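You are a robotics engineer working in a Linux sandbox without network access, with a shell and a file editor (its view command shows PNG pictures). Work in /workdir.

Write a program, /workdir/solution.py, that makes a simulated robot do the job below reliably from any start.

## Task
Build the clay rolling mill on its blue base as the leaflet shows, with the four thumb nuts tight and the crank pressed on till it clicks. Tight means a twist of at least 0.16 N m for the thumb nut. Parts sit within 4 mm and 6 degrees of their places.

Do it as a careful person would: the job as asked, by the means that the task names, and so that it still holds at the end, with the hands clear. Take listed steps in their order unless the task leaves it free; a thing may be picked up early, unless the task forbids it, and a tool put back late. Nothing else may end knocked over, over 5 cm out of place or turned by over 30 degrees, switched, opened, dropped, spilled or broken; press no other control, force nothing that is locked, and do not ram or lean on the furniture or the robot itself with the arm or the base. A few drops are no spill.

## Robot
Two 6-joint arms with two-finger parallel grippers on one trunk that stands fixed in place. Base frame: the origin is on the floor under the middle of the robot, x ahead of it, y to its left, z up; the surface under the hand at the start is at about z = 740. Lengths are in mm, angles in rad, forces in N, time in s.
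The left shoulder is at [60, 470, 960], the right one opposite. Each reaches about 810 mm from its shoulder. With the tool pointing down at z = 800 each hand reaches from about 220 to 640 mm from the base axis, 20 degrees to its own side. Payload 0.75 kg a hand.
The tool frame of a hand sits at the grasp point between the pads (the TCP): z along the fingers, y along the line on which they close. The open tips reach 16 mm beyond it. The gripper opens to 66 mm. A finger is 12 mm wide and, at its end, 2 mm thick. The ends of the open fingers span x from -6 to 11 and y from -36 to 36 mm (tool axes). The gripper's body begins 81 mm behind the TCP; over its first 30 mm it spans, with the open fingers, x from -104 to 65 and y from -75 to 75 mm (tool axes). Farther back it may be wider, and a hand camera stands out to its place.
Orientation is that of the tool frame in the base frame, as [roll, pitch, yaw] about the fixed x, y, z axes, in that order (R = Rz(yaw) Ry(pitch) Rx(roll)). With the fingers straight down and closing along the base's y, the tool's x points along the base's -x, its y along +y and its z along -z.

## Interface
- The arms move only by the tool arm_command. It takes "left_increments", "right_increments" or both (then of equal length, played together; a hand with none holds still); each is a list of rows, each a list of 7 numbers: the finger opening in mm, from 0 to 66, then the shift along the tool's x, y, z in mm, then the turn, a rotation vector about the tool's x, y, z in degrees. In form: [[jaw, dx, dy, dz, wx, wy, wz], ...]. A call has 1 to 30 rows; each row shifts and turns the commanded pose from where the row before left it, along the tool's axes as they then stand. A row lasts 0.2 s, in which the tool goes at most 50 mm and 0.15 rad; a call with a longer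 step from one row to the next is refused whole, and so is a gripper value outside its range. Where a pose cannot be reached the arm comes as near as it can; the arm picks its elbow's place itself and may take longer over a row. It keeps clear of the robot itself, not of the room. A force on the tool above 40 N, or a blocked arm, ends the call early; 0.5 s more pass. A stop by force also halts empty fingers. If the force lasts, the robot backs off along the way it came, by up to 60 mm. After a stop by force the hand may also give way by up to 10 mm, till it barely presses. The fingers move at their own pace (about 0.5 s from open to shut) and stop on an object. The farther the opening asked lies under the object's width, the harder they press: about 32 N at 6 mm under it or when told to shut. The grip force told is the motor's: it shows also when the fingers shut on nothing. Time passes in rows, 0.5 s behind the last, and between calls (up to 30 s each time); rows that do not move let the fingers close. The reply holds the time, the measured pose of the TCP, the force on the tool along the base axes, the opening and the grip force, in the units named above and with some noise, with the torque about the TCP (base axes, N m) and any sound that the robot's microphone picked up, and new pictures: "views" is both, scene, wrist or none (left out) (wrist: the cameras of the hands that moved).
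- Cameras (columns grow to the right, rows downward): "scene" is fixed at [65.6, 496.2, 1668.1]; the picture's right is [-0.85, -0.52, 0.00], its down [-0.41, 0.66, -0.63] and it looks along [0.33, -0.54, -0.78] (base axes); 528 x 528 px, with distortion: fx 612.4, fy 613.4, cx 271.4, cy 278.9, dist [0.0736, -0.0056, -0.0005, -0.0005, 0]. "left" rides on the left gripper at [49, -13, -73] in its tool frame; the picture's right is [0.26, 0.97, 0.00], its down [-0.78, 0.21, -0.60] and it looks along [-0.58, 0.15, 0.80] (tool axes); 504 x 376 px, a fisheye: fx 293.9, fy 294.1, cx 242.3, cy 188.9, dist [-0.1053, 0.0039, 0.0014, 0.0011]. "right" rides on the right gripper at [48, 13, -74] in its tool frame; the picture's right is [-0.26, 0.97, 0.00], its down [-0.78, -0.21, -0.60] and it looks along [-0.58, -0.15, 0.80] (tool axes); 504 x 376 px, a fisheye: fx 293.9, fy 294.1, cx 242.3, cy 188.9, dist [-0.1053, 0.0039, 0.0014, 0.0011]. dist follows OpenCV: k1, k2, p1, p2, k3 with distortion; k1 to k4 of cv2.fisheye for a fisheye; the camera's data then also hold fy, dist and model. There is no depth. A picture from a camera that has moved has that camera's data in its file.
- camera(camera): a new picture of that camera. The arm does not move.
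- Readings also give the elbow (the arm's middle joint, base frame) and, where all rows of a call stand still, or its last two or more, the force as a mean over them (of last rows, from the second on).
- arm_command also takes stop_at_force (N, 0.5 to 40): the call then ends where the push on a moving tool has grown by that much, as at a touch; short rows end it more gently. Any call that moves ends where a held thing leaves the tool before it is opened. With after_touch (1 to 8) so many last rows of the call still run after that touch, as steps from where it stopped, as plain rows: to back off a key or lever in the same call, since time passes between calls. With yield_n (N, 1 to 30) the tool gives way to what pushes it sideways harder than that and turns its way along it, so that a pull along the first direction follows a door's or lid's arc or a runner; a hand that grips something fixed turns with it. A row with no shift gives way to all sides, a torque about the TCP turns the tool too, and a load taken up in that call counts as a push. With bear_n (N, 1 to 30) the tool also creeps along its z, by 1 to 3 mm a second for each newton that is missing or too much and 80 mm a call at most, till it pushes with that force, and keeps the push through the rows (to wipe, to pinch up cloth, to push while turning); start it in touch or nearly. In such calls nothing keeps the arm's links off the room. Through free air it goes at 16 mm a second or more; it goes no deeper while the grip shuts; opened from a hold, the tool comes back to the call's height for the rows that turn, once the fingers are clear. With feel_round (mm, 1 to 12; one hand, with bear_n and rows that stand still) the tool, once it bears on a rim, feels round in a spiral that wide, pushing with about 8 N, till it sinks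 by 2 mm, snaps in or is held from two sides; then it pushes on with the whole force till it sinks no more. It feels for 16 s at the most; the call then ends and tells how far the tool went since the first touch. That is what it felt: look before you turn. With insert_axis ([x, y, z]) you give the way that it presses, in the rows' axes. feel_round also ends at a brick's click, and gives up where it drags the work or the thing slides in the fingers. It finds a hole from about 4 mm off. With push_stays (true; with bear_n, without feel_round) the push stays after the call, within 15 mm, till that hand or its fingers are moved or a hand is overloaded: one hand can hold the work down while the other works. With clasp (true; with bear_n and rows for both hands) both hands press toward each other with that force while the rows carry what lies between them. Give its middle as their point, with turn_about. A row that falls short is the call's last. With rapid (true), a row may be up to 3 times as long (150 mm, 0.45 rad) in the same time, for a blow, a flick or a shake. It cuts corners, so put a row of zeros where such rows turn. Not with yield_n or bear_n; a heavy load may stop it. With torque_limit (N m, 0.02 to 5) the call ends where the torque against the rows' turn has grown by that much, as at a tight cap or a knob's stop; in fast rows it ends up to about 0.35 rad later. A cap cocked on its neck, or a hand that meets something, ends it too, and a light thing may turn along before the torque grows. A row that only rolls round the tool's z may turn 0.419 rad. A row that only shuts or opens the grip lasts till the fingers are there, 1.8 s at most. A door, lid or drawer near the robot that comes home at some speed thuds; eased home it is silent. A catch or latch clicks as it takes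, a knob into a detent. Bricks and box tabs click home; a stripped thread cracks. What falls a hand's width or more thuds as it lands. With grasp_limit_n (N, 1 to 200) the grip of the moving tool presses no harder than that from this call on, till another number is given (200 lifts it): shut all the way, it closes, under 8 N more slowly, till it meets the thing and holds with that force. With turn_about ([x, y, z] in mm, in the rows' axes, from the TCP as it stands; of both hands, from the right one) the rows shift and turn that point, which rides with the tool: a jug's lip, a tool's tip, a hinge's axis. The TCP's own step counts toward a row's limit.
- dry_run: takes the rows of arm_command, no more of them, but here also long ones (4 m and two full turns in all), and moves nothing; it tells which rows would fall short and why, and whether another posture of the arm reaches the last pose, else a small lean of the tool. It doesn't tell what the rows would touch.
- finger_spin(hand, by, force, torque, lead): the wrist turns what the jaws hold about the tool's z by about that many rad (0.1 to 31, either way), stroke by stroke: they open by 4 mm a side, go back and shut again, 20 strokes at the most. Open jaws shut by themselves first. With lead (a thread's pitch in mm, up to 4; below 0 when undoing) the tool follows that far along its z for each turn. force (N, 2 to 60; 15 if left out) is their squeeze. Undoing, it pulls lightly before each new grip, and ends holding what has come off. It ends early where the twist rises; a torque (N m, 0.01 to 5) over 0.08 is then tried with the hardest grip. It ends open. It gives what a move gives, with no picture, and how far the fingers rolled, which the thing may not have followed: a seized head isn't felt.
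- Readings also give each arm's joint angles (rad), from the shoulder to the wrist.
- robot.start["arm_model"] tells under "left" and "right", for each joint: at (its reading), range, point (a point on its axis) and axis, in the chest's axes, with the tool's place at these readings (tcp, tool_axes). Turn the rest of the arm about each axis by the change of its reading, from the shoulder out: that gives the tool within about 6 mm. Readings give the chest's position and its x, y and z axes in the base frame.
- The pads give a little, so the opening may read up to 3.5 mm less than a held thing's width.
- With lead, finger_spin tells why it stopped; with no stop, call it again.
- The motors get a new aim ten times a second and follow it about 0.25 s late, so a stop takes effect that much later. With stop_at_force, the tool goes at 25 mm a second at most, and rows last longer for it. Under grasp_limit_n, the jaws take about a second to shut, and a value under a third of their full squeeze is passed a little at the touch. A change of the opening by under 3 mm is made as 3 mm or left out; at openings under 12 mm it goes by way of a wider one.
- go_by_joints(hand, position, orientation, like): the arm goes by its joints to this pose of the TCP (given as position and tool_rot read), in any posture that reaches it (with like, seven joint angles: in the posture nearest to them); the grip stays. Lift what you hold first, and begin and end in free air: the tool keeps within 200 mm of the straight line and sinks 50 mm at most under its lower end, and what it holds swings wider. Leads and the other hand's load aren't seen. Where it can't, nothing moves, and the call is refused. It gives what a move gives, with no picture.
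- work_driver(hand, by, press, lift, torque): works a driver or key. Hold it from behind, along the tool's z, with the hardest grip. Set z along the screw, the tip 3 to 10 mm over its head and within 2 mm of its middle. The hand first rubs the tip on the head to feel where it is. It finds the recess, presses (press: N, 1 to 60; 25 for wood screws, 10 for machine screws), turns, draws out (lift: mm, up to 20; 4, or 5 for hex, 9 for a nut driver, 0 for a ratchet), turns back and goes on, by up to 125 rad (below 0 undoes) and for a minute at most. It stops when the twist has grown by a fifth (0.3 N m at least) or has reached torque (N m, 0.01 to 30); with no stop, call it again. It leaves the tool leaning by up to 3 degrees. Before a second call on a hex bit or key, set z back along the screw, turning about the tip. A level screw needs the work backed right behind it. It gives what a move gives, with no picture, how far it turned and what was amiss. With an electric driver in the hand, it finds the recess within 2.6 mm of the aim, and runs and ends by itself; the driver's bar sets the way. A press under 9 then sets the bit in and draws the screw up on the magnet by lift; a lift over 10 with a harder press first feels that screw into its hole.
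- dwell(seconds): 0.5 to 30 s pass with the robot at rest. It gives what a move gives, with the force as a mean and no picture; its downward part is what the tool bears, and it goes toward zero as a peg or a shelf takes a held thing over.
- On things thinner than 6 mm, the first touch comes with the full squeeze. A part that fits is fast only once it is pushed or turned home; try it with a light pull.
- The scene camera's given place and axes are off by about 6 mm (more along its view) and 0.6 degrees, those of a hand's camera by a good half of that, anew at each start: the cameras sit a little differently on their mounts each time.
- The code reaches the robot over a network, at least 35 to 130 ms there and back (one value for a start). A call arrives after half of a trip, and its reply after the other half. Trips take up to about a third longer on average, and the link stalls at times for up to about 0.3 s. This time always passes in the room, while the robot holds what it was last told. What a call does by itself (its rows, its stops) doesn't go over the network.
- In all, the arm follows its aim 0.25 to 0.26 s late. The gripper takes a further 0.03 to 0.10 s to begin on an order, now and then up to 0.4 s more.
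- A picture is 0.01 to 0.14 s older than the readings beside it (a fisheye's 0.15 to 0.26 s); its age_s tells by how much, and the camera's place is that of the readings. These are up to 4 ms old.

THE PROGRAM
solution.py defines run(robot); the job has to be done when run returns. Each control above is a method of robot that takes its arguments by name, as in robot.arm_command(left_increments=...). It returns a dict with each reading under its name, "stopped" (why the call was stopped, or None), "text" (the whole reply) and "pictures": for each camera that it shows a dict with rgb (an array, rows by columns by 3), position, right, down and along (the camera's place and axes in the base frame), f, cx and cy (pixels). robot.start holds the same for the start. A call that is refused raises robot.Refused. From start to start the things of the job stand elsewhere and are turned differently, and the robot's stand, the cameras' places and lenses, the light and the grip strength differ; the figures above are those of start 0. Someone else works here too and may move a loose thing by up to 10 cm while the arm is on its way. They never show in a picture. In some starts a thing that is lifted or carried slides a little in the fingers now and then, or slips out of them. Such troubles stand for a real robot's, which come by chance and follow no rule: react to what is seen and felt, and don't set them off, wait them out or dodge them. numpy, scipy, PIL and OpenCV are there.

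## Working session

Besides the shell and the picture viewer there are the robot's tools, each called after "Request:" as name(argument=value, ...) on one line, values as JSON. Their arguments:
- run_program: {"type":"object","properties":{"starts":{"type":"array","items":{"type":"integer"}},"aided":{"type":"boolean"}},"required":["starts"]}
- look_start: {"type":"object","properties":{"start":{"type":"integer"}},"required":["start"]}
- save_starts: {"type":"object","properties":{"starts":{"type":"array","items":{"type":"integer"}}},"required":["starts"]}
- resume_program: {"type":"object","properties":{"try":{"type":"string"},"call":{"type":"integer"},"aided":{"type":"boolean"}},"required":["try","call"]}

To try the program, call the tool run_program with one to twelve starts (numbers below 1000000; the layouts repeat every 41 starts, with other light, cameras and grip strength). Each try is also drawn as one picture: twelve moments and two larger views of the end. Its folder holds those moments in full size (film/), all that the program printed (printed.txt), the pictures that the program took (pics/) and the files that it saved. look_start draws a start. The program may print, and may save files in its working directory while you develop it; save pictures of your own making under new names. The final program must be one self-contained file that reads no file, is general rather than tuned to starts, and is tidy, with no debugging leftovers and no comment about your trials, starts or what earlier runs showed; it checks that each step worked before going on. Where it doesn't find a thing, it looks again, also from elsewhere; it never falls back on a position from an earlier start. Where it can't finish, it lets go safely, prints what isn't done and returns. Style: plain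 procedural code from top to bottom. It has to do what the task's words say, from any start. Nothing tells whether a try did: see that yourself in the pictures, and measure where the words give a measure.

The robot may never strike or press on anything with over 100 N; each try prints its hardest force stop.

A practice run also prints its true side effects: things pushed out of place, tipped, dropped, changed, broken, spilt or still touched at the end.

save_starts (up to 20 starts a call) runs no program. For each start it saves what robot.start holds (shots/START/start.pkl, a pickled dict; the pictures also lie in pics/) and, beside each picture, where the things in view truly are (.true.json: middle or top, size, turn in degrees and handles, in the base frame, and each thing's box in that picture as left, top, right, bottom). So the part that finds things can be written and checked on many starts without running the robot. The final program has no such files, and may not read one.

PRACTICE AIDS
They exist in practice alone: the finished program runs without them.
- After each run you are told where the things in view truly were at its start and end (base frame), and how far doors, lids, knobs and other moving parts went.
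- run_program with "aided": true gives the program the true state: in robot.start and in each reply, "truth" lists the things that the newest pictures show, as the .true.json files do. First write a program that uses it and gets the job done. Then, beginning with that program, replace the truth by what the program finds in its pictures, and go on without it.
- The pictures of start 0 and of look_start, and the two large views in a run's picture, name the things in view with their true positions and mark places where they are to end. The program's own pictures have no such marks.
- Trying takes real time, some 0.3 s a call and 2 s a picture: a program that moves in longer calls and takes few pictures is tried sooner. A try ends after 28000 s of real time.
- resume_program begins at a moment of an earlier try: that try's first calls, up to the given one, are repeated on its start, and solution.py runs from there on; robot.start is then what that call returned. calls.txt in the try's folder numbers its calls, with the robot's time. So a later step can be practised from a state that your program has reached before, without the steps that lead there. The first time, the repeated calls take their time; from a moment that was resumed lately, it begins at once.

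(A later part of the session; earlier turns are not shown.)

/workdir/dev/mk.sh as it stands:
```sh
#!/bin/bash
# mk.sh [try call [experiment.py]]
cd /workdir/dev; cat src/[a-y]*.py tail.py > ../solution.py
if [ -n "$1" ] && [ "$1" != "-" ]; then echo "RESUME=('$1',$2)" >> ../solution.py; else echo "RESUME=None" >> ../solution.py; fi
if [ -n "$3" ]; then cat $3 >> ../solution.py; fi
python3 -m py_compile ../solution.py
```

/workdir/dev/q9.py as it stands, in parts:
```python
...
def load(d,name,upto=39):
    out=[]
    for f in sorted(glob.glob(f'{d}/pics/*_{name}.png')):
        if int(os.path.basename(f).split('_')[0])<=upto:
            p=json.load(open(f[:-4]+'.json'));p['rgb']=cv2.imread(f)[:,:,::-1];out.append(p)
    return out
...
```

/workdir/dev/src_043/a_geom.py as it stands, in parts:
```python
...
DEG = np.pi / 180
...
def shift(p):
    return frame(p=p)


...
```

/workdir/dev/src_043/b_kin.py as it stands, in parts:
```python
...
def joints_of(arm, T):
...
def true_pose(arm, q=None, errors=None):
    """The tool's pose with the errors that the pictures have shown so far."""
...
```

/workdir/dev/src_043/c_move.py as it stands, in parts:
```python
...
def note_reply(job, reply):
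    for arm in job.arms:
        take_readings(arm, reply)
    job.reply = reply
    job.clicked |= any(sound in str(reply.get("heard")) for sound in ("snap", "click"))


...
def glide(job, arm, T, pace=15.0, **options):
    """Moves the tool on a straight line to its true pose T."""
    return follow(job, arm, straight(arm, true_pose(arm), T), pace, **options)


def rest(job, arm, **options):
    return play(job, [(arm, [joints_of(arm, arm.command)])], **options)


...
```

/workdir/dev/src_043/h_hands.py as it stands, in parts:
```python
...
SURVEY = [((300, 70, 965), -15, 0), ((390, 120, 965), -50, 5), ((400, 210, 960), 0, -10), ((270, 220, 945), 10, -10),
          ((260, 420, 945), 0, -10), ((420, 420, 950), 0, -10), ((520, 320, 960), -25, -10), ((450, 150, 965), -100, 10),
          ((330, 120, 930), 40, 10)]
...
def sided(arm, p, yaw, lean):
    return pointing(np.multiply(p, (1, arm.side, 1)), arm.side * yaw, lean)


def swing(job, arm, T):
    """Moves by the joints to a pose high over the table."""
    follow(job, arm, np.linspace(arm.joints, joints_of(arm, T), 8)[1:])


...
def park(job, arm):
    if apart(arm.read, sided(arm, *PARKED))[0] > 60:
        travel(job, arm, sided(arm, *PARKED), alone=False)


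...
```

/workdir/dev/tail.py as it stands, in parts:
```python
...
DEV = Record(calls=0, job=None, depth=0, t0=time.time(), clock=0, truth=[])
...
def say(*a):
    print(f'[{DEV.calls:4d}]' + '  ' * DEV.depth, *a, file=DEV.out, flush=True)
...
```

```bash
cd /workdir; sed -n 330,620p dev/src/e_see.py
```

```text
            offset = normal @ best_shift(view, shape, view.colours[kind.colour], int(min(3 * unsure, 45)))[0]
            weight = np.full(len(uv), 0.05)
        else:
            offset, clear = find_edges(view, uv, normal, span)
            weight = clear / (1 + (3 * offset / span) ** 2) / (0.3 * span) ** 2
        H = J.T @ (weight[:, None] * J)
        evidence = J.T @ (weight * offset) + H @ step
        pull = np.linalg.solve(np.eye(6) + H @ S, evidence)
        moved, step = np.abs(J @ (S @ pull - step)).max(), S @ pull
        C = C0 @ from_step(step)
        if lap > 0 and span == 2 and moved < 0.15:
            break
        if lap > 0 and (moved < 0.08 * span or lap % 4 == 0):
            span = max(0.68 * span, 2)
    shape = silhouette(view, kind, C)
    rim = ~(pixels(shape, uv + 2.5 * normal) & pixels(shape, uv - 2.5 * normal))
    rim = rim if rim.sum() > 8 else np.ones(len(uv), bool)
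    whole = ~hidden(kind.solids, inverse(C)[:3, 3], kind.edges[:, :3])
    met, masks = (np.abs(offset) < 1.3) & (clear > 0.3), view.shades if thing.seen else view.colours
    return Record(C=C, H=H, slope=evidence - H @ step, others=others, surprise=np.sqrt(step @ pull), shape=shape,
                  range=norm(middle), share=colour_share(view, kind, C, others, shape, masks),
                  support=met[rim].mean(), agreement=met.mean(),
                  shown=in_sight(view, kind, C, kind.edges[whole, :3], others).mean())


def absorb(job, arm, thing, result, change):
    """Adds what one fit says to the change that the filter's state still has to make."""
    C, A, S = expect(job, arm, thing)
    gain = job.doubt @ A.T @ np.linalg.inv(np.eye(6) + result.H @ S)
    job.doubt = job.doubt - gain @ result.H @ A @ job.doubt
    job.doubt = (job.doubt + job.doubt.T) / 2
    return change + gain @ (result.slope + result.H @ (to_step(inverse(C) @ result.C) - A @ change))


def commit(job, change):
    for arm in job.arms:
        arm.errors, arm.slopes = arm.errors + change[slot(job, arm)], None
    for thing in job.things:
        thing.pose = thing.pose @ from_step(change[slot(job, thing)])


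def fade(job, arm):
    """The passing part of an arm's error is lost as the arm moves on."""
    mm, degrees = apart(arm.faded_at, arm.read)
    keep, last = 0.85 * np.exp(-(mm + 3 * degrees) / 80), slot(job, arm).stop
    own = slice(last - 6, last)
    arm.errors[-6:] *= keep
    job.doubt[own] *= keep
    job.doubt[:, own] *= keep
    job.doubt[own, own] += (1 - keep ** 2) * np.diag(ARM_SPREAD[-6:] ** 2)
    arm.faded_at, arm.slopes = arm.read, None
    return own, keep


def convincing(result, strict=False):
    if result is None:
        return False
    if strict:
        return result.share > 0.6 and result.support > 0.72 and result.shown > 0.5 and result.surprise < 5
    plain = result.share > 0.7 and result.support > 0.85
    return result.share > 0.4 and result.support > 0.55 and result.shown > 0.12 and result.surprise < (8 if plain else 5.5)


def accept(job, view, arm, thing, result):
    commit(job, absorb(job, arm, thing, result, np.zeros(len(job.doubt))))
    view.fits.append((thing, result))
    thing.seen, thing.missed, thing.seen_at = thing.seen + 1, 0, job.looks
    view.known |= grow(result.shape, 2)
    may_be_turned = thing.kind is DRIVER or thing.kind.twin is not None and thing.strayed and result.range < 260
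    if may_be_turned and thing.carrier is None:
        thing.votes += journal_vote(view, result) if thing.kind is DRIVER else groove_vote(view, thing.kind, result)
        if thing.votes < 0:
            thing.votes *= -1
            turn_round(job, thing, thing.kind.twin)


def fit_loosely(job, view, arm, thing, mm, degrees):
    """Tries whether a thing has been shifted a little; if it is not found so, nothing changes."""
    before = job.doubt.copy()
    loosen(job, thing, (mm, mm, 0), (0, 0, degrees))
    result = fit(job, view, arm, thing)
    if convincing(result, strict=True):
        return result
    job.doubt = before
    return None


def track(job, view, arm, thing):
    result = fit(job, view, arm, thing)
    thing.shown = 0.0 if result is None else result.shown
    if thing is job.base and thing.shown > 0.12 and refit(job, view, arm, thing, [thing.pose], (7, 7, 0), (0, 0, 3), rival=result):
        return
    in_view = thing.shown > 0.55 and result.range < 480
    if in_view and not convincing(result) and thing.carrier is None:
        result = fit_loosely(job, view, arm, thing, 6, 8) or result
    if convincing(result):
        accept(job, view, arm, thing, result)
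    elif in_view and thing.carrier is None:
        thing.missed += 2 if result.share < 0.25 else 1
        if thing is not job.base and thing.missed >= min(thing.seen, 2 if result.range < 260 else 3):
            forget(job, thing)
    elif result is not None and result.share > 0.4:
        view.known |= grow(result.shape, 2)


def merit(result):
    return result.support + 0.3 * min(result.share, 0.9) + min(result.shown, 0.3) if convincing(result) else 0


def refit(job, view, arm, thing, guesses, mm, degrees, axes=None, rival=None):
    """Unless the picture plainly bears out a thing's pose, tries these others, with that spread, and keeps the best."""
    rivals = [rival] + [result for other, result in view.fits if other is thing]
    best = max(max(map(merit, rivals)) + 0.08, 1.2), thing.pose, None
    if best[0] > 1.5:
        return False
    before = job.doubt.copy()
    loosen(job, thing, mm, degrees, axes=axes)
    for guess in guesses:
        thing.pose = guess
        result = fit(job, view, arm, thing)
        if merit(result) > best[0]:
            best = merit(result), guess, result
    _, thing.pose, result = best
    if result is None:
        job.doubt = before
    else:
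        accept(job, view, arm, thing, result)
    return result is not None


def on_plane(view, uv, height):
    eye, direction = view.camera[:3, 3], view.camera[:3, :3] @ ray(view.lens, uv)
    return eye + direction * (height - eye[2]) / min(direction[2], -0.05)


def in_work_area(job, P):
    far = np.where(np.abs(P[:, 1] - job.leaflet[1]) < 220, job.leaflet[0] + 20, 740)
    return ((P[:, 0] > job.edge - 25) & (P[:, 0] < far) & (np.abs(P[:, 1]) < 640)).all()


def first_guess(view, kind, colour, seed, p):
    """The upright pose near p that best covers the patch of colour at the seed."""
    core, best = kind.rims[0].mean(0), (0.33, None)
    span = int(0.6 * kind.radius * view.lens["f"] / norm(p - view.camera[:3, 3])) + 3
    for yaw in np.arange(0, kind.period, 12 * DEG):
        T = frame(turn(Z * yaw), p) @ shift(-core)
        offset, score = best_shift(view, silhouette(view, kind, inverse(view.camera) @ T, kind.colour), colour, span)
        if kind is CRANK:
            hub = silhouette(view, kind, inverse(view.camera) @ T, "black")
            score += best_shift(view, hub, view.colours["black"], 3)[1] - 0.3
        if score > best[0]:
            best = score, shift(on_plane(view, seed + offset, p[2]) - p) @ T
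    return best[1]


def discover(job, view, arm, kind):
    """Looks for upright things of a kind in those patches of its colour that nothing known explains."""
    colour = view.colours[kind.colour] & view.free & ~view.known
    depth = cv2.distanceTransform(cv2.morphologyEx(colour.astype(np.uint8), cv2.MORPH_CLOSE, np.ones((3, 3))),
                                  cv2.DIST_L2, 3)
    for _ in range(25):
        _, thick, _, seed = cv2.minMaxLoc(depth)
        if thick < 2.5:
            return
        cv2.circle(depth, seed, int(2 * thick + 8), 0, -1)
        p = on_plane(view, seed, TABLE + kind.lies + kind.rims[0][:, 2].mean())
        scale = view.lens["f"] / norm(p - view.camera[:3, 3])
        if not in_work_area(job, p[None]) or scale < 0.6 or not 0.1 * kind.radius < thick / scale < kind.radius + 5:
            continue
        T = first_guess(view, kind, colour, seed, p)
        if T is None or not in_work_area(job, apply(T, kind.rims[0])):
            continue
        clashing = [t for t in job.things if t.kind is not REST and distance(
            kind.solids, apply(inverse(T) @ place_of(t), t.kind.skin)).min() < -4]
        if any(t.seen_at == job.looks or t.carrier is not None for t in clashing if t.kind.radius > 0.5 * kind.radius):
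            continue
        thing = add_thing(job, kind, T, 4, 7)
        result = fit(job, view, arm, thing)
        if not convincing(result, strict=True) or not stands_out(view, kind, result.shape):
            forget(job, thing)
            continue
        loosen(job, thing, (25, 25, 0), (0, 0, 6))
        accept(job, view, arm, thing, result)
        depth[view.known] = 0
        for other in clashing:
            if other.carrier is None:
                forget(job, other)


def stands_out(view, kind, shape):
    """Whether a shape lies on the bare table and its colour ends with it."""
    around = grow(shape, 8) & ~grow(shape, 3) & view.free & ~view.known
    return (view.colours["grey"][around].sum() > 0.4 * around.sum()
            and view.colours[kind.colour][around].sum() < 0.25 * around.sum())


def journal_vote(view, result):
    """How much better the drive roller's long journal shows where it is expected than at the other end."""
    clearness = []
    for C in result.C, result.C @ DRIVER.twin:
        edges = outline(LONG_END, inverse(C)[:3, 3])
        edges = edges[in_sight(view, DRIVER, C, edges[:, :3], result.others)]
        if len(edges) < 8:
            return 0.0
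        clearness.append(find_edges(view, *edge_points(view, C, edges)[:2], 2)[1].mean())
    return clearness[0] - clearness[1]


def groove_vote(view, kind, result):
    """How far the light and shade of a block's groove show where they are expected, and not on its other side."""
    vote = 0.0
    for (sign, C), (P, normal) in product(((1, result.C), (-1, result.C @ kind.twin)), kind.strips):
        if normal @ unit(inverse(C)[:3, 3] - P.mean(0)) > 0.3 and in_sight(view, kind, C, P, result.others).all():
            light = pixels(view.tints[..., 2], project(view.lens, apply(C, P))).reshape(3, -1)
            vote += sign * np.clip(np.log(np.ptp(np.median(light, 0)) / 0.22 + 0.01), -1, 1)
    return vote


def study(job, arm, picture):
    """Brings all that is known up to date with one picture of a hand's camera."""
    fade(job, arm)
    job.looks += 1
    view = open_view(picture)
    view.known, view.fits = np.zeros_like(view.free), []
    hide_fingers(view, arm)
    sort_colours(view, arm)
    for thing in sorted(job.things, key=lambda t: (t.carrier is not None, t.missed, -t.kind.radius)):
        if thing.kind is not REST:
            track(job, view, arm, thing)
    for kind in KINDS:
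        view.camera = true_pose(arm) @ arm.mount
        if not of_kind(job, BASE) if kind is BASE else arm.knows_base and wanted(job, kind):
            discover(job, view, arm, kind)
        arm.knows_base |= any(t.seen_at == job.looks for t in of_kind(job, BASE))
    return view


def of_kind(job, kind):
    return sorted((t for t in job.things if t.kind is kind), key=lambda t: (t.missed - t.seen))


def stance_of(thing):
    ups = [(place_of(thing) @ S)[2, :3] for S in thing.kind.alike]
    return max(thing.kind.stances, key=lambda stance: (ups @ stance.pose[2, :3]).max())


def upright(thing):
    return frame(turn(Z * heading(thing.pose)), [*thing.pose[:2, 3], TABLE + thing.kind.lies])


def study_all(job, replies):
    """Works through the first pictures twice, and after each pass solves for arms and things at once."""
    for trust in (1.0, 0.25):
        job.things, job.doubt, views = [], np.diag(np.tile(trust * ARM_SPREAD, 2) ** 2), []
        for arm, reply in replies:
            take_readings(arm, reply)
            views.append(study(job, arm, reply["pictures"][arm.name]))
        for _ in range(4):
            job.doubt = np.pad(np.diag(np.tile(ARM_SPREAD, 2) ** 2), (0, 6 * len(job.things)))
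            change = np.zeros(len(job.doubt))
            for arm in job.arms:
                arm.errors[-6:] = 0
                change[slot(job, arm)] = -arm.errors
            for thing in job.things:
                put_on_table(job, thing, upright(thing), 60, 20)
            for (arm, reply), view in zip(replies, views):
                take_readings(arm, reply)
                passing, keep = fade(job, arm)
                change[passing] *= keep
                for thing, result in view.fits:
                    if known(job, thing) and apart(expect(job, arm, thing)[0], result.C)[1] < 20:
                        change = absorb(job, arm, thing, result, change)
            commit(job, change)
    for (arm, reply), view in zip(replies, views):
        take_readings(arm, reply)
        map_table(job, arm, view)


def map_table(job, arm, view):
    """Counts for each place on the table how often it was in sight, and how often it was bare."""
    P = apply(inverse(true_pose(arm) @ arm.mount), GRID)
    uv = project(view.lens, P)
    watched = (P[:, 2] > 10) & (np.linalg.norm(P, axis=1) < 480) & pixels(view.free & ~view.known, uv)
    job.watched += watched
    job.bare += watched & pixels(view.colours["grey"], uv)


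def known(job, thing):
    return any(t is thing for t in job.things)
```

```bash
cd /workdir; cat dev/src/ef_fallen.py dev/src/g_order.py; cat dev/q5.py dev/q3.py dev/q4.py dev/p.sh dev/sum.sh
```

```text
# ---------------------------------------------------------------- things that have fallen

def stray_colour(job, view, kind):
    """Where a picture shows a kind's colour that no known thing accounts for, and where known things cover it."""
    own, covered = np.zeros((2, *view.free.shape), bool)
    for thing in job.things:
        own |= silhouette(view, thing.kind, inverse(view.camera) @ place_of(thing), kind.colour)
        covered |= silhouette(view, thing.kind, inverse(view.camera) @ place_of(thing))
    colour = (view.colours[kind.colour] & view.free & ~grow(own, 3)).astype(np.uint8)
    return cv2.morphologyEx(colour, cv2.MORPH_OPEN, np.ones((3, 3))) > 0, covered | ~view.free


def stray_places(job, view, kind):
    """The places on the table where such patches show that are about as large as a thing of this kind."""
    _, _, stats, centres = cv2.connectedComponentsWithStats(stray_colour(job, view, kind)[0].astype(np.uint8))
    places = []
    for area, uv in zip(stats[1:, cv2.CC_STAT_AREA], centres[1:]):
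        p = on_plane(view, uv, TABLE + 15)
        far = norm(p - view.camera[:3, 3])
        fitting = 0.2 < area * (far / view.lens["f"] / kind.radius) ** 2 < 6
        on_table = job.bare[np.linalg.norm(GRID - p, axis=1) < 40].any() or norm(p - spot(job.base)) < 130
        if fitting and far < 450 and on_table and abs(p[1]) < 500 and in_work_area(job, p[None]):
            places.append(p)
    return places


def colour_votes(views, P):
    """For each point, how far the pictures agree that it belongs to a stray patch."""
    return sum(pixels(view.votes, project(view.lens, apply(inverse(view.camera), P.reshape(-1, 3))))
               for view in views).reshape(P.shape[:-1])


def fall_guesses(kind, p, views):
    """Poses near p that lie within the stray patches: for each stance some flat on the table and some propped up."""
    space = np.array(list(product(range(-70, 71, 4), range(-70, 71, 4), range(2, 130, 4)))) + [*p[:2], TABLE]
    votes = colour_votes(views, space)
    best = space[np.argmax(votes - np.linalg.norm(space - p, axis=1) / 150)]
    centre = np.vstack([best, space[(votes > 1.5) & (np.linalg.norm(space - best, axis=1) < 1.5 * kind.radius)]]).mean(0)
    skin = kind.skin[kind.paint == kind.colour]
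    middle, random, guesses = skin.mean(0), np.random.default_rng(0), []
    skin = random.choice(skin - middle, 90)
    for stance, propped in product(kind.stances, (False, True)):
        R = np.array([turn(Z * yaw) @ stance.pose[:3, :3] for yaw in np.arange(0, stance.period, 24 * DEG)])
        c = np.tile([*centre[:2], centre[2] if propped else TABLE + apply(stance.pose, middle)[2]], (len(R), 1))
        for spread in np.geomspace(9, 0.7, 18):
            steps = spread * random.normal(size=(len(R), 14, 6)) * [1, 1, propped, 0.6 * propped, 0.6 * propped, 1]
            steps[:, 0] = 0
            turns = Rotation.from_rotvec(steps[..., 3:].reshape(-1, 3) / max(kind.radius, 40)).as_matrix()
            R, c = turns.reshape(len(R), -1, 3, 3) @ R[:, None], c[:, None] + steps[..., :3]
            P = skin @ R.swapaxes(2, 3) + c[:, :, None]
            score = colour_votes(views, P).mean(2) - np.maximum(0, TABLE - P[..., 2].min(2)) / 10
            R, c, score = (a[np.arange(len(a)), score.argmax(1)] for a in (R, c, score))
        guesses += [(frame(R[k], c[k]) @ shift(-middle), propped) for k in np.argsort(-score)[:3]]
    return guesses


def likeness(view, kind, result):
    """How well a fit explains a picture: by its edges, and by the stray patch that it covers."""
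    shape = silhouette(view, kind, result.C, kind.colour) & (view.votes != 0)
    patch = (view.votes > 0) & grow(shape, 8)
    return result.support + result.agreement + 2 * (shape & patch).sum() / max(1, (shape | patch).sum())


def try_guess(job, kind, T, propped, shots, keep=False):
    """Fits a new thing at T to several pictures, and tells how well that went. Unless it is kept, nothing changes."""
    before = job.doubt, [arm.errors for arm in job.arms], [thing.pose for thing in job.things]
    thing, merits = add_thing(job, kind, T, 3, 5), [0.0]
    loosen(job, thing, (0, 0, 3 * propped), (6 * propped, 6 * propped, 0))
    for arm, reply, view in shots:
        take_readings(arm, reply)
        arm.slopes = None
        result = fit(job, view, arm, thing)
        if convincing(result):
            merits.append(likeness(view, kind, result) - 0.12 * propped)
            if keep:
                accept(job, view, arm, thing, result)
            else:
                commit(job, absorb(job, arm, thing, result, np.zeros(len(job.doubt))))
    if not keep:
        forget(job, thing)
        job.doubt = before[0]
        for arm, errors in zip(job.arms, before[1]):
            arm.errors, arm.slopes = errors, None
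        for other, pose in zip(job.things, before[2]):
            other.pose = pose
    return sum(merits)


def find_fallen(job, kind, p, shots):
    """Finds out afresh, from several close pictures, how a thing near p lies: on any side, and on anything."""
    for thing in of_kind(job, kind):
        if thing.carrier is None and (thing.doubtful or thing.missed) and norm(middle_of(thing) - p) < 30 + kind.radius:
            forget(job, thing)
    for _, _, view in shots:
        colour, covered = stray_colour(job, view, kind)
        away = cv2.distanceTransform((~colour).astype(np.uint8), cv2.DIST_L2, 3)
        view.votes = np.where(colour, 1, np.where(covered, 0, -np.minimum(away / 5, 2)))
    tried = [(try_guess(job, kind, *guess, shots), guess) for guess in fall_guesses(kind, p, [view for _, _, view in shots])]
    score, guess = max(tried, key=lambda t: t[0] + 0.1 * t[1][0][2, 2])
    if score > 5:
        try_guess(job, kind, *guess, shots, keep=True)
        job.things[-1].doubtful = False
    note_reply(job, job.reply)


# ---------------------------------------------------------------- planning the build

def make_seat(kind, p, entry, out=Z):
    """entry: how far from its seat, in the direction `out`, a part first meets what guides it there."""
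    return Record(kind=kind, pose=shift(p), entry=entry, out=out, part=None, fitting=None,
                  doubtful=False, tight=False, done=False)


def make_seats():
    """The parts' places on the base, in the order of the leaflet."""
    def blocks(kind, z):
        return [make_seat(kind, (0, s * STUD_Y, z), STUD_TOP - z) for s in (1, -1)]

    return [*blocks(BEARING, PLATE), make_seat(IDLER, (0, 0, 46), 16),
            *(make_seat(BOARD, (s * POCKET_X, 0, 8), 8) for s in (1, -1)),
            *blocks(SPACER, 46), make_seat(DRIVER, (0, 0, 83), 16), *blocks(CAP, 83),
            *(make_seat(NUT, (t * STUD_X, s * STUD_Y, 113), 13) for s in (1, -1) for t in (1, -1)),
            make_seat(CRANK, (0, -81, 83), 17, -Y)]


def wanted(job, kind):
    return sum(seat.kind is kind and seat.part is None for seat in job.seats)


def loose(job, kind):
    """The parts of a kind that still lie on the table, from left to right."""
    return sorted([t for t in of_kind(job, kind) if t.carrier is None][:wanted(job, kind)], key=lambda t: -spot(t)[1])


def all_there(job, kind):
    return len(loose(job, kind)) == wanted(job, kind)


def pairs(job):
    """Each empty seat with the loose part that is meant for it."""
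    waiting = {kind.name: loose(job, kind) for kind in KINDS}
    return [(seat, waiting[seat.kind.name].pop(0)) for seat in job.seats if seat.part is None and waiting[seat.kind.name]]


def mill_cloud(job, T, seat):
    """The mill on a base at T, as it stands when a seat's turn comes."""
    earlier = job.seats[:[s is seat for s in job.seats].index(True)]
    return apply(T, np.vstack([BASE.cloud] + [apply(s.pose, s.kind.cloud) for s in earlier]))


def along(route):
    return [between(A, B, share) for A, B in zip(route, route[1:]) for share in np.linspace(0, 1, 9)]


def swept(route):
    """Points of the table that the base's plate passes over."""
    plate = np.array(list(product(np.linspace(-75, 75, 17), np.linspace(-90, 90, 19), [0])))
    return np.vstack([apply(T, plate) for T in along(route)])


def in_lane(thing, route):
    """Whether the base would come too near to a thing on its route."""
    P = apply(place_of(thing), thing.kind.cloud[::3])
    P[:, 2] = np.maximum(TABLE, P[:, 2] - 20)
    gaps = [distance(BASE.solids[:1], apply(inverse(T), P)).min() for T in along(route)]
    return min(gaps) < min(9, gaps[0] - 1)


def awkwardness(job, T):
    """How far the arms have to stretch to the studs and pockets of a base at T."""
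    tools = [pointing(apply(T, (s * STUD_X, t * STUD_Y, STUD_TOP + 30))) for s in PAIR for t in PAIR]
    tools.append(pointing(apply(T, (POCKET_X - 25, 0, 80))))
    return sum((max(0, min(reach(arm, tool) for arm in job.arms) - EASY_REACH) / 28) ** 2 for tool in tools)


def route_for_base(job):
    """Poses through which the base can slide to where the arms reach all of it easily."""
    here, options = upright(job.base), []
    nearest = min(max(job.edge + 82, 335), here[0, 3])
    for x, y in product(nearest + np.array([0, 10, 20]), range(-50, 51, 10)):
        goal = shift((x, y, TABLE))
        for route in ([here, goal], [here, shift((x, here[1, 3], TABLE)), goal]):
            kinds = [t.kind for t in job.things if t is not job.base and t.carrier is None and in_lane(t, route)]
            effort = sum(100 if kind in (REST, IDLER, DRIVER) else 1 for kind in kinds) + 0.3 * len(route)
            options.append((awkwardness(job, goal) + apart(here, goal)[0] / 80 + effort, route))
    return min(options, key=lambda o: o[0])[1]


def stud_hold(job, arm, route):
    """The best pose of the tool, in the base's frame, for drawing it by the near stud on the arm's side."""
    others, best = obstacles(job, job.base), (np.inf, None)
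    for height, yaw, lean in product((55, 70, 85), (30, 45, 60, 75), (15, 22, 29, 36, 43)):
        tool = pointing((-STUD_X, arm.side * STUD_Y, height), -arm.side * yaw, lean)
        cost = max(strain(arm, T @ tool) for T in route) + height / 20
        if cost < best[0] and (arm.side * apply(tool, HAND_CORNERS)[:, 1]).min() > 12:
            room = min(clearance(job, backed(T @ tool, by), 26, np.vstack([others, apply(T, BASE.cloud)]))
                       for T in (route[0], between(*route[:2], 0.5), *route[1:]) for by in (0, 20, 40))
            if cost + crowding(room - 2) < best[0]:
                best = cost + crowding(room - 2), tool
    return best[1]


def fitters_of(fitting):
    """The arms that can fit a part without much trouble."""
    return list({arm.name: arm for cost, arm, _ in fitting if cost < fitting[0][0] + 4}.values())


def for_arms(arms, holds):
    return sorted(((hold.cost, arm, hold) for arm in arms for hold in holds), key=lambda h: h[0])


def way_aside(job, thing, keep_clear):
    """A way of moving a thing, as it lies, to any place where the hands can go on with it."""
    stance = stance_of(thing)
    stance = stance if stance.then else thing.kind.standing
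    return way_round(job, thing, ways_to_take(job, thing, stance.holds), stance, for_arms(job.arms, stance.onward),
                     keep_clear, obstacles(job, thing))


def way_to_free(job, thing, keep_clear):
    """A way of moving aside a neighbour that keeps the hands from a thing."""
    for other in sorted(job.things, key=lambda t: norm(spot(t) - spot(thing)))[1:5]:
        if other.carrier is None and other.kind not in (BASE, REST, IDLER, DRIVER):
            for take in ways_to_take(job, thing, stance_of(thing).holds, other)[:1]:
                tool = place_of(thing) @ take.tool
                hand = apply(tool, np.array(list(product((-20, 20, 60), range(-70, 71, 20), range(-150, 20, 10)))))
                way = way_aside(job, other, np.vstack([keep_clear, hand]))
                if way.cost < np.inf:
                    return way
    return Record(cost=np.inf)


def way_to_raise(job, thing, keep_clear):
    """A way of turning a thing that has fallen over onto its next side; else a step toward that."""
    stance = stance_of(thing)
    way = way_round(job, thing, ways_to_take(job, thing, stance.onward), stance.then,
                    for_arms(job.arms, stance.then.onward), keep_clear, obstacles(job, thing))
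    if way.cost == np.inf:
        way = way_aside(job, thing, keep_clear)
    return way if way.cost < np.inf else way_to_free(job, thing, keep_clear)


def next_move(job, thing, fitting, mill, keep_clear):
    """Where to set a part down so that it can be fitted to the mill; else a step toward that."""
    if stance_of(thing).then:
        return way_to_raise(job, thing, keep_clear)
    kind, takes, fitters = thing.kind, ways_to_take(job, thing, thing.kind.holds), fitters_of(fitting)
    if not takes:
        return way_to_free(job, thing, keep_clear)
    later = np.vstack([obstacles(job, thing, job.base), mill])
    way = way_round(job, thing, takes, kind.standing, fitting, keep_clear, later)
    if way.cost == np.inf and not any(w.arm is arm for w in takes for arm in fitters):
        way = way_round(job, thing, takes, kind.standing, for_arms(fitters, kind.holds), GRID[:0], obstacles(job, thing))
    return way_aside(job, thing, keep_clear) if way.cost == np.inf and len(keep_clear) else way


def next_clearing(job, route):
    """The way of moving the next part that has to go before the base is drawn along its route."""
    for seat, thing in sorted(pairs(job), key=lambda pair: abs(spot(pair[1])[1] - route[-1][1, 3]) + spot(pair[1])[0]):
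        mill = mill_cloud(job, route[-1], seat)
        seat.fitting = seat.fitting or fitting_holds(job, seat, route[-1], mill)
        holds, cloud = for_arms(fitters_of(seat.fitting), thing.kind.holds), np.vstack([obstacles(job, job.base), mill])
        if thing.kind not in (IDLER, DRIVER) and thing.moves < 3 and (
                in_lane(thing, route) or direct_way(job, thing.kind, place_of(thing), holds, cloud).cost == np.inf):
            way = next_move(job, thing, seat.fitting, mill, swept(route))
            if way.cost < np.inf:
                return way
    return None
import pickle,sys,numpy as np,glob,re
np.set_printoptions(suppress=True,linewidth=200,precision=0)
for d in sorted(glob.glob(f'/workdir/runs/{sys.argv[1]}_start*')):
    try: tr=pickle.load(open(d+'/trace.pkl','rb'))
    except Exception: continue
    n=0
    for i,(c,nm,kw,r) in enumerate(tr):
        for k,h in enumerate(('left','right')):
            if h+' hand out of reach' in r['text'] and r['cmd']:
                t=re.search(h+r' hand out of reach.*',r['text']).group(0)
                off=lambda r:np.array(r[h+'_position'])-r['cmd'][k][0][:3,3]
                nxt=[off(x[3]) for x in tr[i+1:] if x[3]['rows'].get(h+'_increments',0)>7][:3]
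                n+=1
                if n<4: print(d[-11:],c,h[0],r['rows'],'gap',tr[i-1][3][h+'_finger_gap'],r[h+'_finger_gap'],off(r),t[t.find('(row'):][-75:],nxt)
import pickle,sys,numpy as np,glob,collections
np.set_printoptions(suppress=True,linewidth=200,precision=1)
tr=pickle.load(open(f'/workdir/runs/{sys.argv[1]}/trace.pkl','rb'))
h=sys.argv[2];k=h=='right'
for c,n,kw,r in tr:
    if h+'_increments' in r['rows'] and r['cmd']:
        d=np.array(r[h+'_position'])-r['cmd'][k][0][:3,3]
        t=[l[l.find('row'):][:130] for l in r['text'].split('\n') if 'reach' in l or 'stopped' in l]
        if t or int(sys.argv[3])<=c<=int(sys.argv[4]): print(c,r['rows'][h+'_increments'],np.array(r[h+'_position']),d,t)
import pickle,sys,numpy as np
sys.path.insert(0,'/workdir');from solution import *
np.set_printoptions(suppress=True,linewidth=200,precision=3)
st=pickle.load(open('/workdir/shots/0/start.pkl','rb')) if os.path.exists('/workdir/shots/0/start.pkl') else None
tr=pickle.load(open(f'/workdir/runs/{sys.argv[1]}/trace.pkl','rb'))
h=sys.argv[2];k=h=='right'
import glob
DEV.robot=None
job=Up(open(sorted(glob.glob(f'/workdir/runs/{sys.argv[1]}/ck_*.pkl'))[0],'rb')).load();arm=job.arms[k]
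for c,n,kw,r in tr:
    if h+'_increments' in r['rows'] and r['cmd'] and int(sys.argv[3])<=c<=int(sys.argv[4]):
        take_readings(arm,r)
        print(c,'read',arm.joints,'cmd-read deg',((joints_of(arm,r['cmd'][k][0])-arm.joints)/DEG).round(1),np.array(r[h+'_contact_force']))
p () 
{ 
    awk -v a=$2 -v b=$3 '{n=substr($0,2,4)+0} n>=a && n<=b' runs/$1/out.txt | grep -v CHECKP | cut -c1-${4:-150}
}
#!/bin/bash
# sum.sh run : one line per start with troubles
for d in /workdir/runs/$1_start*; do echo "== $(basename $d) $(grep END $d/out.txt | cut -c1-40) $(head -c 200 $d/printed.txt)"; grep -E "TROUBLE|FALLEN|Error" $d/out.txt | sed 's/  */ /g; s/TROUBLE //; s/ \[(.*//' | cut -c1-${2:-100} | head -${3:-8} | tr '\n' ';'; echo; done
```

```bash
cd /workdir; export OMP_NUM_THREADS=1; python3 dev/q5.py 043 | head -40; grep -n "!!\|TROUBLE" runs/043_start32/out.txt | cut -c1-260 | head -30
```

```text
043_start32 193 r {'right_increments': 1} gap 19.2 26.3 [ 3. 13. 22.]  arm can't take that pose from this posture; short by 0.0 mm and 0.052 rad) [array([  3., -15., -17.]), array([ 5., -5.,  6.]), array([ 4., -6., 12.])]
54:[  95]       !! arm_command stopped: stopped in row 5 (left hand): the force on the tool passed its limit at 40 N (the readings | stops so far: 1, the hardest at 40 N
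55:[  96]       !! arm_command stopped: stopped in row 5 (left hand): the force on the tool passed its limit at 40 N (the readings | stops so far: 2, the hardest at 40 N
167:[ 315]         !! arm_command stopped: stopped in row 1 (right hand): the force on the tool passed its limit at 40 N (the reading | stops so far: 3, the hardest at 40 N
170:[ 319]         !! arm_command stopped: stopped in row 7 (right hand): the force on the tool passed its limit at 40 N (the reading | stops so far: 4, the hardest at 40 N
174:[ 326]       TROUBLE the feed board does not go in
187:[ 342]     TROUBLE the feed board does not sit in its place
```

```bash
cd /workdir; export OMP_NUM_THREADS=1; . dev/p.sh; p 043_start32 80 100 170; echo; p 043_start32 180 200 170; python3 dev/q3.py 043_start32 right 186 215; python3 - <<'E'
import pickle
tr=pickle.load(open('/workdir/runs/043_start32/trace.pkl','rb'))
for c,n,kw,r in tr:
    if c in (193,95): print(c, r['text'][:1500])
E
```

```text
[  81]         look l gap30.4 idl77:1.0/0.9/s0.9 spa68:1.0/1.0/s1.3
[  81] fill_seat seat:bearing block[ 0.  66.2 16. ]
[  81]   bring_base_near
[  81]     draw_base [[472.4 -97.4 740. ] [357. -30. 740.]]
[  83]       look l gap26.4 bas103:0.9/0.9/s2.1 idl77:1.0/0.9/s1.6
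[  84]       settle [-0.2 -0.5 -0.9] [0.2 0.  0.2] F [-11.9  13.9   2.3]
[  85]       settle [-0.8  0.5 -0.7] [-0.1  0.3  0.2] F [-14.6  16.9   4.7]
[  87]       look r gap25.7 bas103:1.0/0.9/s1.7 fee116:1.0/1.0/s2.1 cap70:1.0/0.9/s0.6
[  90]       settle [-0.3 -0.7 -0.1] [ 0.1 -0.1  0. ] F [-2.5 -0.3 -9.6]
[  92]       settle [-0.6 -0.5  0.1] [0.4 0.2 0.1] F [-12.7  -4.7   6.4]
[  93]       grip l 0 gap 7.6 force 32.6
[  94]       grip r 0 gap 7.6 force 32.9
[  95]       !! arm_command stopped: stopped in row 5 (left hand): the force on the tool passed its limit at 40 N (the readings | stops so far: 1, the hardest at 40 N
[  96]       !! arm_command stopped: stopped in row 5 (left hand): the force on the tool passed its limit at 40 N (the readings | stops so far: 2, the hardest at 40 N

[ 181]         feed [ 361.  -101.4  794.9] miss [ 0.4 -0.9 -1.4] [ 0.   0.4 -0.1] F [-0.5  3.3 10.7]
[ 184]         feed [ 361.  -101.4  788.9] miss [ 0.  -1.4 -6.8] [-0.1  0.5 -0. ] F [-13.6 -12.4  24.5]
[ 188]         feed [ 361.  -103.2  788.9] miss [ 0.2 -3.1 -6.4] [-0.5  0.7 -0.3] F [-9.9 -4.6 17.1]
[ 192]         feed [ 361.  -104.7  788.9] miss [ 0.3 -3.9 -6.4] [-0.6  0.8 -0.2] F [-5.3  7.3 18.7]
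[ 193]         grip r 26 gap 26.3 force 0.0
[ 196]       look r gap26.3 bas103:1.0/0.9/s1.9 cap70:1.0/1.0/s2.6 bea71:1.0/0.9/s1.5 bea105:1.0/1.0/s0.8
[ 196]   SEATED bearing block seen True [ 0.   0.2 -0.8  0.3 -0.2  0. ]
[ 196] fill_seat seat:idle roller[ 0.  0. 46.]
[ 196]   take idle roller#77@[486. 156. 762.] way(left c2.6 lean-10 at[0. 0. 8.] jaw46)
[ 199]     look l gap46.3 idl77:1.0/1.0/s1.3 spa68:1.0/0.9/s1.5 cap69:1.0/1.0/s0.8 thu72:0.5/1.0/s0.5 thu78:1.0/1.0/s1.0
95 8 [ 430.5 -154.5  792.4] [ 24.6 -17.8 -12.2] ['row 5 (left hand): the force on the tool passed its limit at 40 N (the readings are from after the stop); the commanded pose is no']
96 8 [ 423.5 -148.9  792.7] [ 28.  -19.3 -11.8] ['row 5 (left hand): the force on the tool passed its limit at 40 N (the readings are from after the stop); the commanded pose is no']
186 5 [ 361.7 -102.3  793.7] [ 3.4  4.  13.9] []
187 1 [ 361.7 -102.5  793.4] [ 3.4  7.1 17.6] []
188 1 [ 361.8 -102.5  793.4] [ 3.5 10.4 21.6] []
189 5 [ 361.6 -103.4  803. ] [  0.7  -0.3 -11.9] []
190 5 [ 361.6 -102.9  793.8] [ 3.3  4.8 14. ] []
191 1 [ 361.7 -102.9  793.7] [ 3.3  8.9 17.9] []
192 1 [ 361.7 -103.1  793.4] [ 3.3 12.8 21.7] []
193 1 [ 361.4 -102.9  793.3] [ 3.  13.  21.6] ["row 1 (row 1: the arm can't take that pose from this posture; short by 0.0 mm and 0.052 rad)"]
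194 5 [ 352.3 -105.2  820.8] [ 3.  -7.  -9.1] []
195 4 [ 350.5 -106.2  855.7] [ 0.9 -9.2 -9.2] []
196 1 [ 350.3 -106.3  855.8] [ 0.7 -9.3 -9.1] []
197 16 [ 227.6 -413.2  983. ] [  2.7 -15.  -17.3] []
315 1 [396.9 -43.7 823.8] [ 7.1 -6.2 28.4] ['row 1 (right hand): the force on the tool passed its limit at 40 N (the readings are from after the stop); the commanded pose is n']
319 7 [394.4 -46.3 817. ] [ 7.9 -6.5 18.5] ['row 7 (right hand): the force on the tool passed its limit at 40 N (the readings are from after the stop); the commanded pose is n']
95 clock: 199.1
left_position: [438.7, -22.1, 795.0]
left_tool_rot: [-3.112, 0.499, 2.393]
left_contact_force: [-17.1, 22.0, 1.7]
left_torque: [-0.27, -0.23, -0.02]
left_finger_gap: 7.6
left_finger_force: 32.5
left_joint angles: [0.934, 0.841, 0.0, 1.234, -0.108, 0.572, 0.253]
left_elbow: [217.0, 257.9, 1115.0]
right_position: [430.5, -154.5, 792.4]
right_tool_rot: [3.135, 0.726, -1.831]
right_contact_force: [-8.4, 1.3, -2.0]
right_torque: [-0.13, -0.24, -0.29]
right_finger_gap: 7.6
right_finger_force: 32.6
right_joint angles: [0.506, 0.555, 0.0, 1.953, 1.412, 0.51, -2.053]
right_elbow: [242.0, -368.9, 1184.0]
left joints allow a turn about the tool's z of: [3.316, -2.793]
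right joints allow a turn about the tool's z of: [5.061, -0.873]
chest position: [0.1, 0.5, 959.9]
chest axes: [[1.0, 0.0001, -0.0002], [-0.0001, 1.0, -0.0001], [0.0002, 0.0001, 1.0]]
stops so far: 1, the hardest at 40 N
stopped in row 5 (left hand): the force on the tool passed its limit at 40 N (the readings are from after the stop); the commanded pose is now the measured one
193 clock: 341.0
left_position: [225.8, 388.6, 1000.8]
left_tool_rot: [-3.058, 0.0, 3.121]
left_contact_force: [1.7, 0.1, 0.2]
left_mean force: [1.62, -0.69, -0.25]
left_torque: [-0.01, 0.02, -0.02]
left_finger_gap: 26.3
left_finger_force: 0.0
left_joint angles: [0.372, -0.593, 0.0, 2.307, 0.08, 1.401, 0.337]
left_elbow: [-50.9, 512.9, 1241.9]
right_position: [361.4, -102.9, 793.3]
right_tool_rot: [3.141, 0.376, 3.14]
right_contact_force: [2.2, 3.5, 0.5]
right_mean force: [2.1, 4.41, 1.09]
right_torque: [-0.33, 0.12, -0.15]
right_finger_gap: 26.3
right_finger_force: 0.0
right_joint angles: [1.014, 0.565, 0.0, 1.745, -0.51, 0.693, 1.388]
right_elbow: [171.1, -291.3, 1180.9]
right hand out of reach, approached as far as the arm can: row 1 (row 1: the arm can't take that pose from this posture; short by 0.0 mm and 0.052 rad)
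right joints allow a turn about the tool's z of: [1.571, -4.363]
chest position: [0.0, 0.3, 959.9]
chest axes: [[1.0, 0.0, 0.0], [0.0, 1.0, 0.0], [0.0, 0.0, 1.0]]
stops so far: 2, the hardest at 40 N
```

```bash
cd /workdir; export OMP_NUM_THREADS=1; ls runs/043_start32/ck_* | tr '\n' ' '; cat > dev/exp_sync.py <<'E'

def experiment(job):
    arm = job.arms[1]
    def show(tag): say(tag, 'read-cmd', arm.read[:3, 3] - arm.command[:3, 3], (joints_of(arm, arm.command) - arm.joints) / DEG, 'lead', arm.lead / DEG, 'way', arm.way, 'clock', DEV.clock)
    show('begin')
    glide(job, arm, shift(Z * 60) @ true_pose(arm)); show('up')
    T = arm.command
    r = job.robot.go_by_joints(hand='right', position=[float(v) for v in T[:3, 3]], orientation=[float(v) for v in Rotation.from_matrix(T[:3, :3]).as_euler('xyz')])
    say(r['text'].replace('\n', ' | ')); note_reply(job, r); show('synced')
    rest(job, arm); show('rest')
    arm.lead = np.zeros(6)
    park(job, arm); show('parked')
    swing(job, arm, sided(arm, *SURVEY[0])); show('s0')
    swing(job, arm, sided(arm, *SURVEY[3])); show('s3')
    T = arm.command
    r = job.robot.go_by_joints(hand='right', position=[float(v) for v in T[:3, 3]], orientation=[float(v) for v in Rotation.from_matrix(T[:3, :3]).as_euler('xyz')])
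    note_reply(job, r); show('synced')
    rest(job, arm); show('rest')
    swing(job, arm, sided(arm, *SURVEY[0])); show('s0')
    swing(job, arm, sided(arm, *SURVEY[3])); show('s3')
E
dev/mk.sh 043_start32 196 dev/exp_sync.py
```

```text
runs/043_start32/ck_108.pkl runs/043_start32/ck_122.pkl runs/043_start32/ck_141.pkl runs/043_start32/ck_160.pkl runs/043_start32/ck_196.pkl runs/043_start32/ck_211.pkl runs/043_start32/ck_228.pkl runs/043_start32/ck_247.pkl runs/043_start32/ck_335.pkl runs/043_start32/ck_342.pkl runs/043_start32/ck_353.pkl runs/043_start32/ck_371.pkl runs/043_start32/ck_384.pkl runs/043_start32/ck_39.pkl runs/043_start32/ck_438.pkl runs/043_start32/ck_457.pkl runs/043_start32/ck_62.pkl runs/043_start32/ck_81.pkl cat: dev/exp_sync.py: No such file or directory
```

Request:
resume_program(try="043_start32", call=196, aided=true)

```text
start 32: the program ran to its end; ended at 1882 s after 1129 calls; force stops 5, the hardest at 40 N; side effects: none; picture: runs/044_start32/film.png
truly, at the start (base frame, mm): bearing block middle [372.0, 311.0, 755.0], turned -65.0 degrees; bearing block middle [590.0, -173.0, 755.0], turned 154.0 degrees; spacer block middle [310.0, 80.0, 758.0], turned 83.0 degrees; spacer block middle [362.0, -296.0, 758.0], turned -103.0 degrees; cap block middle [351.0, 184.0, 755.0], turned -88.0 degrees; cap block middle [317.0, -182.0, 755.0], turned -98.0 degrees; idle roller middle [485.0, 153.0, 762.0], turned -180.0 degrees; drive roller middle [555.0, 142.0, 762.0], turned 179.0 degrees; feed board middle [521.0, -483.0, 775.0], turned 79.0 degrees; feed board middle [572.0, -271.0, 775.0], turned -178.0 degrees; thumb nut middle [489.0, -336.0, 749.0], turned 110.0 degrees; thumb nut middle [607.0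, -64.0, 749.0], turned -70.0 degrees; thumb nut middle [424.0, 89.0, 749.0], turned 5.0 degrees; thumb nut middle [588.0, -375.0, 749.0], turned -54.0 degrees; hand crank middle [388.0, -492.0, 751.0], turned 17.0 degrees; rolling mill base middle [470.0, -100.0, 803.0], turned -90.0 degrees
truly, at the end (base frame, mm): bearing block middle [360.0, -102.0, 771.0], turned 89.0 degrees; spacer block middle [361.0, 29.0, 804.0], turned 90.0 degrees; spacer block middle [360.0, -102.0, 804.0], turned -91.0 degrees; cap block middle [361.0, 30.0, 838.0], turned -91.0 degrees; cap block middle [360.0, -102.0, 838.0], turned 89.0 degrees; idle roller middle [361.0, -36.0, 785.0], turned 179.0 degrees; drive roller middle [360.0, -45.0, 822.0], turned 179.0 degrees; feed board middle [315.0, -36.0, 782.0], turned 90.0 degrees; feed board middle [405.0, -37.0, 782.0], turned -90.0 degrees; thumb nut middle [334.0, 30.0, 862.0], turned 143.0 degrees; thumb nut middle [388.0, 29.0, 862.0], turned -78.0 degrees; thumb nut middle [333.0, -102.0, 862.0], turned -25.0 degrees; thumb nut middle [387.0, -103.0, 862.0], turned -42.0 degrees; hand crank middle [359.0, -144.0, 800.0], turned 179.0 degrees; painted chiminea middle [450.0, 431.0, 753.0], turned -90.0 degrees; brown mailer right inner wall middle [393.0, 554.0, 741.0], turned to 0.0 degrees (shut 90.0, open 0.0)
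truly, parts that move: brown mailer right inner wall turns from 90 (shut) to 0 (open) degrees: 0 at the start, 0 to 0 on the way, 0 at the end
```

```bash
cd /workdir; dev/sum.sh 044; grep -n "!!" runs/044_start32/out.txt | cut -c1-200 | head; dev/mk.sh 043_start32 196 exp_sync.py; tail -5 solution.py
```

```text
== 044_start32 [1325] END clock 1882 real 1322 
[ 322] the feed board does not go in;[ 340] the feed board does not sit in its place;[ 672] FALLEN thumb nut [ 591. -375. 749.] thumb nut#166@[ 591. -374. 740.]up[-0. -0. 1.]v0.0;[ 818] the thumb nut is not where it was;[ 964] the thumb nut is not where it was;[1090] FALLEN thumb nut [480. 72. 749.] thumb nut#188@[480. 72. 740.]up[0. 0. 1.]v0.0;
54:[ 308]         !! arm_command stopped: stopped in row 1 (right hand): the force on the tool passed its limit at 40 N (the reading | stops so far: 3, the hardest at 40 N
390:[ 889]           !! arm_command stopped: stopped in row 7 (right hand): the force on the tool passed its limit at 40 N (the reading | stops so far: 4, the hardest at 40 N
409:[ 910]           !! arm_command stopped: stopped in row 7 (right hand): the force on the tool passed its limit at 40 N (the reading | stops so far: 5, the hardest at 40 N
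659:[1319]         !! arm_command stopped: None | heard: snap / stops so far: 5, the hardest at 40 N
    r = job.robot.go_by_joints(hand='right', position=[float(v) for v in T[:3, 3]], orientation=[float(v) for v in Rotation.from_matrix(T[:3, :3]).as_euler('xyz')])
    note_reply(job, r); show('synced')
    rest(job, arm); show('rest')
    swing(job, arm, sided(arm, *SURVEY[0])); show('s0')
    swing(job, arm, sided(arm, *SURVEY[3])); show('s3')
```

Request:
resume_program(try="043_start32", call=196, aided=true)

```text
start 32: the program ran to its end; ended at 363 s after 10 calls; force stops 0; side effects: none; picture: runs/045_start32/film.png
truly, at the start (base frame, mm): bearing block middle [372.0, 311.0, 755.0], turned -65.0 degrees; bearing block middle [590.0, -173.0, 755.0], turned 154.0 degrees; spacer block middle [310.0, 80.0, 758.0], turned 83.0 degrees; spacer block middle [362.0, -296.0, 758.0], turned -103.0 degrees; cap block middle [351.0, 184.0, 755.0], turned -88.0 degrees; cap block middle [317.0, -182.0, 755.0], turned -98.0 degrees; idle roller middle [485.0, 153.0, 762.0], turned -180.0 degrees; drive roller middle [555.0, 142.0, 762.0], turned 179.0 degrees; feed board middle [521.0, -483.0, 775.0], turned 79.0 degrees; feed board middle [572.0, -271.0, 775.0], turned -178.0 degrees; thumb nut middle [489.0, -336.0, 749.0], turned 110.0 degrees; thumb nut middle [607.0, -64.0, 749.0], turned -70.0 degrees; thumb nut middle [424.0, 89.0, 749.0], turned 5.0 degrees; thumb nut middle [588.0, -375.0, 749.0], turned -54.0 degrees; hand crank middle [388.0, -492.0, 751.0], turned 17.0 degrees; rolling mill base middle [470.0, -100.0, 803.0], turned -90.0 degrees
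truly, at the end (base frame, mm): bearing block middle [360.0, 30.0, 771.0], turned -90.0 degrees; bearing block middle [359.0, -103.0, 771.0], turned 90.0 degrees; spacer block middle [499.0, 293.0, 758.0], turned 60.0 degrees; spacer block middle [362.0, -296.0, 758.0], turned -103.0 degrees; cap block middle [351.0, 184.0, 755.0], turned -88.0 degrees; cap block middle [317.0, -182.0, 755.0], turned -98.0 degrees; idle roller middle [485.0, 153.0, 762.0], turned -180.0 degrees; drive roller middle [555.0, 142.0, 762.0], turned 179.0 degrees; feed board middle [521.0, -483.0, 775.0], turned 79.0 degrees; feed board middle [572.0, -271.0, 775.0], turned -178.0 degrees; thumb nut middle [489.0, -336.0, 749.0], turned 110.0 degrees; thumb nut middle [366.0, 140.0, 749.0], turned -68.0 degrees; thumb nut middle [424.0, 89.0, 749.0], turned 5.0 degrees; thumb nut middle [588.0, -375.0, 749.0], turned -54.0 degrees; hand crank middle [388.0, -492.0, 751.0], turned 17.0 degrees; rolling mill base middle [360.0, -37.0, 803.0], turned -90.0 degrees
```

```bash
cd /workdir; cut -c1-1100 runs/045_start32/out.txt
```

```text
[ 196] begin read-cmd [ 0.8 -9.5 -9. ] [ 0.7  1.  -4.5  3.6  5.3 -3.4] lead [ 0.6  1.  -1.   1.   1.  -0.9] way [ 1. -1. -1.  1.  1. -1.] clock 0
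[ 197] up read-cmd [ -1.7 -14.  -11.4] [ 0.6  1.8 -5.7  2.9  5.2 -2.7] lead [ 0.5  1.  -1.   1.   1.  -1. ] way [ 1. -1. -1.  1.  1. -1.] clock 346.6
[ 198] !! go_by_joints stopped: None | stops so far: 2, the hardest at 40 N
[ 198] clock: 347.5 | left_position: [225.8, 388.5, 1000.6] | left_tool_rot: [-3.058, 0.0, 3.121] | left_contact_force: [2.6, -0.2, -0.9] | left_torque: [0.03, -0.01, 0.01] | left_finger_gap: 26.3 | left_finger_force: 0.0 | left_joint angles: [0.37, -0.595, 0.0, 2.307, 0.08, 1.401, 0.337] | left_elbow: [-51.1, 513.1, 1242.0] | right_position: [344.7, -104.2, 921.5] | right_tool_rot: [3.03, 0.433, 3.136] | right_contact_force: [-6.6, -13.1, -1.4] | right_torque: [0.27, -0.19, 0.17] | right_finger_gap: 26.3 | right_finger_force: 0.0 | right_joint angles: [1.042, 0.246, 0.0, 1.791, -0.426, 0.827, 1.269] | right_elbow: [126.2, -357.1, 1236.7] | chest position: [0.0, 0.3, 959.9] | chest axes: [[1.0, 0.0, 0.0], [0.0, 1.0, 0.0], [0.0, 0.0, 1.0]] | stops so far: 2, the hardest at 40 N
[ 198] synced read-cmd [-1.1 -4.  -5.1] [ 0.2 -0.1 -0.8 -0.1  0.2 -0. ] lead [ 0.5  1.  -1.   1.   1.  -1. ] way [ 1. -1. -1.  1.  1. -1.] clock 347.5
[ 199] rest read-cmd [-1.1 -3.7 -5.2] [ 0.2 -0.1 -0.7 -0.2  0.1  0.1] lead [ 0.5  1.  -1.   1.   1.  -1. ] way [ 1. -1. -1.  1.  1. -1.] clock 348.3
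[ 200] parked read-cmd [-0.1  3.1 -4.4] [-1.2 -0.8 -0.4  0.3  0.6 -1.3] lead [-0.5  0.5 -0.5  0.   0.3 -0.5] way [-1. -1.  1.  1.  1. -1.] clock 351.8
[ 201] s0 read-cmd [-0.  -4.8 -7.7] [ 0.3 -0.3 -1.   0.   0.1  0.1] lead [-0.1  0.  -0.7 -0.1  0.1 -0.2] way [ 1.  1. -1.  1.  1.  1.] clock 355.0
[ 202] s3 read-cmd [ -2.7   0.9 -11.9] [-0.5 -1.9 -0.2  0.1  0.1 -0.1] lead [-0.3 -0.  -0.7 -0.1  0.4 -0.3] way [-1. -1.  1.  1. -1.  1.] clock 357.0
[ 203] !! go_by_joints stopped: None | stops so far: 2, the hardest at 40 N
[ 203] synced read-cmd [ -1.   -0.7 -11.7] [-0.1 -1.8 -0.3  0.   0.2 -0.1] lead [-0.3 -0.  -0.7 -0.1  0.4 -0.3] way [-1. -1.  1.  1. -1.  1.] clock 357.8
[ 204] rest read-cmd [ -1.   -0.8 -11.6] [-0.1 -1.8 -0.3  0.   0.2 -0.1] lead [-0.3 -0.  -0.7 -0.1  0.4 -0.3] way [-1. -1.  1.  1. -1.  1.] clock 358.6
[ 205] s0 read-cmd [-0.9 -2.9 -7.6] [ 0.2 -0.3 -1.  -0.3  0.4 -0.2] lead [-0.1 -0.5 -0.8 -0.1  0.4 -0.1] way [ 1.  1. -1. -1.  1. -1.] clock 360.5
[ 206] s3 read-cmd [ -1.5  -0.3 -10.2] [-0.2 -1.8  0.1  0.1 -0.4  0.1] lead [-0.1 -0.2 -0.6 -0.1  0.2 -0.1] way [-1. -1.  1.  1. -1.  1.] clock 362.5
[ 206] END clock 362 real 4
```

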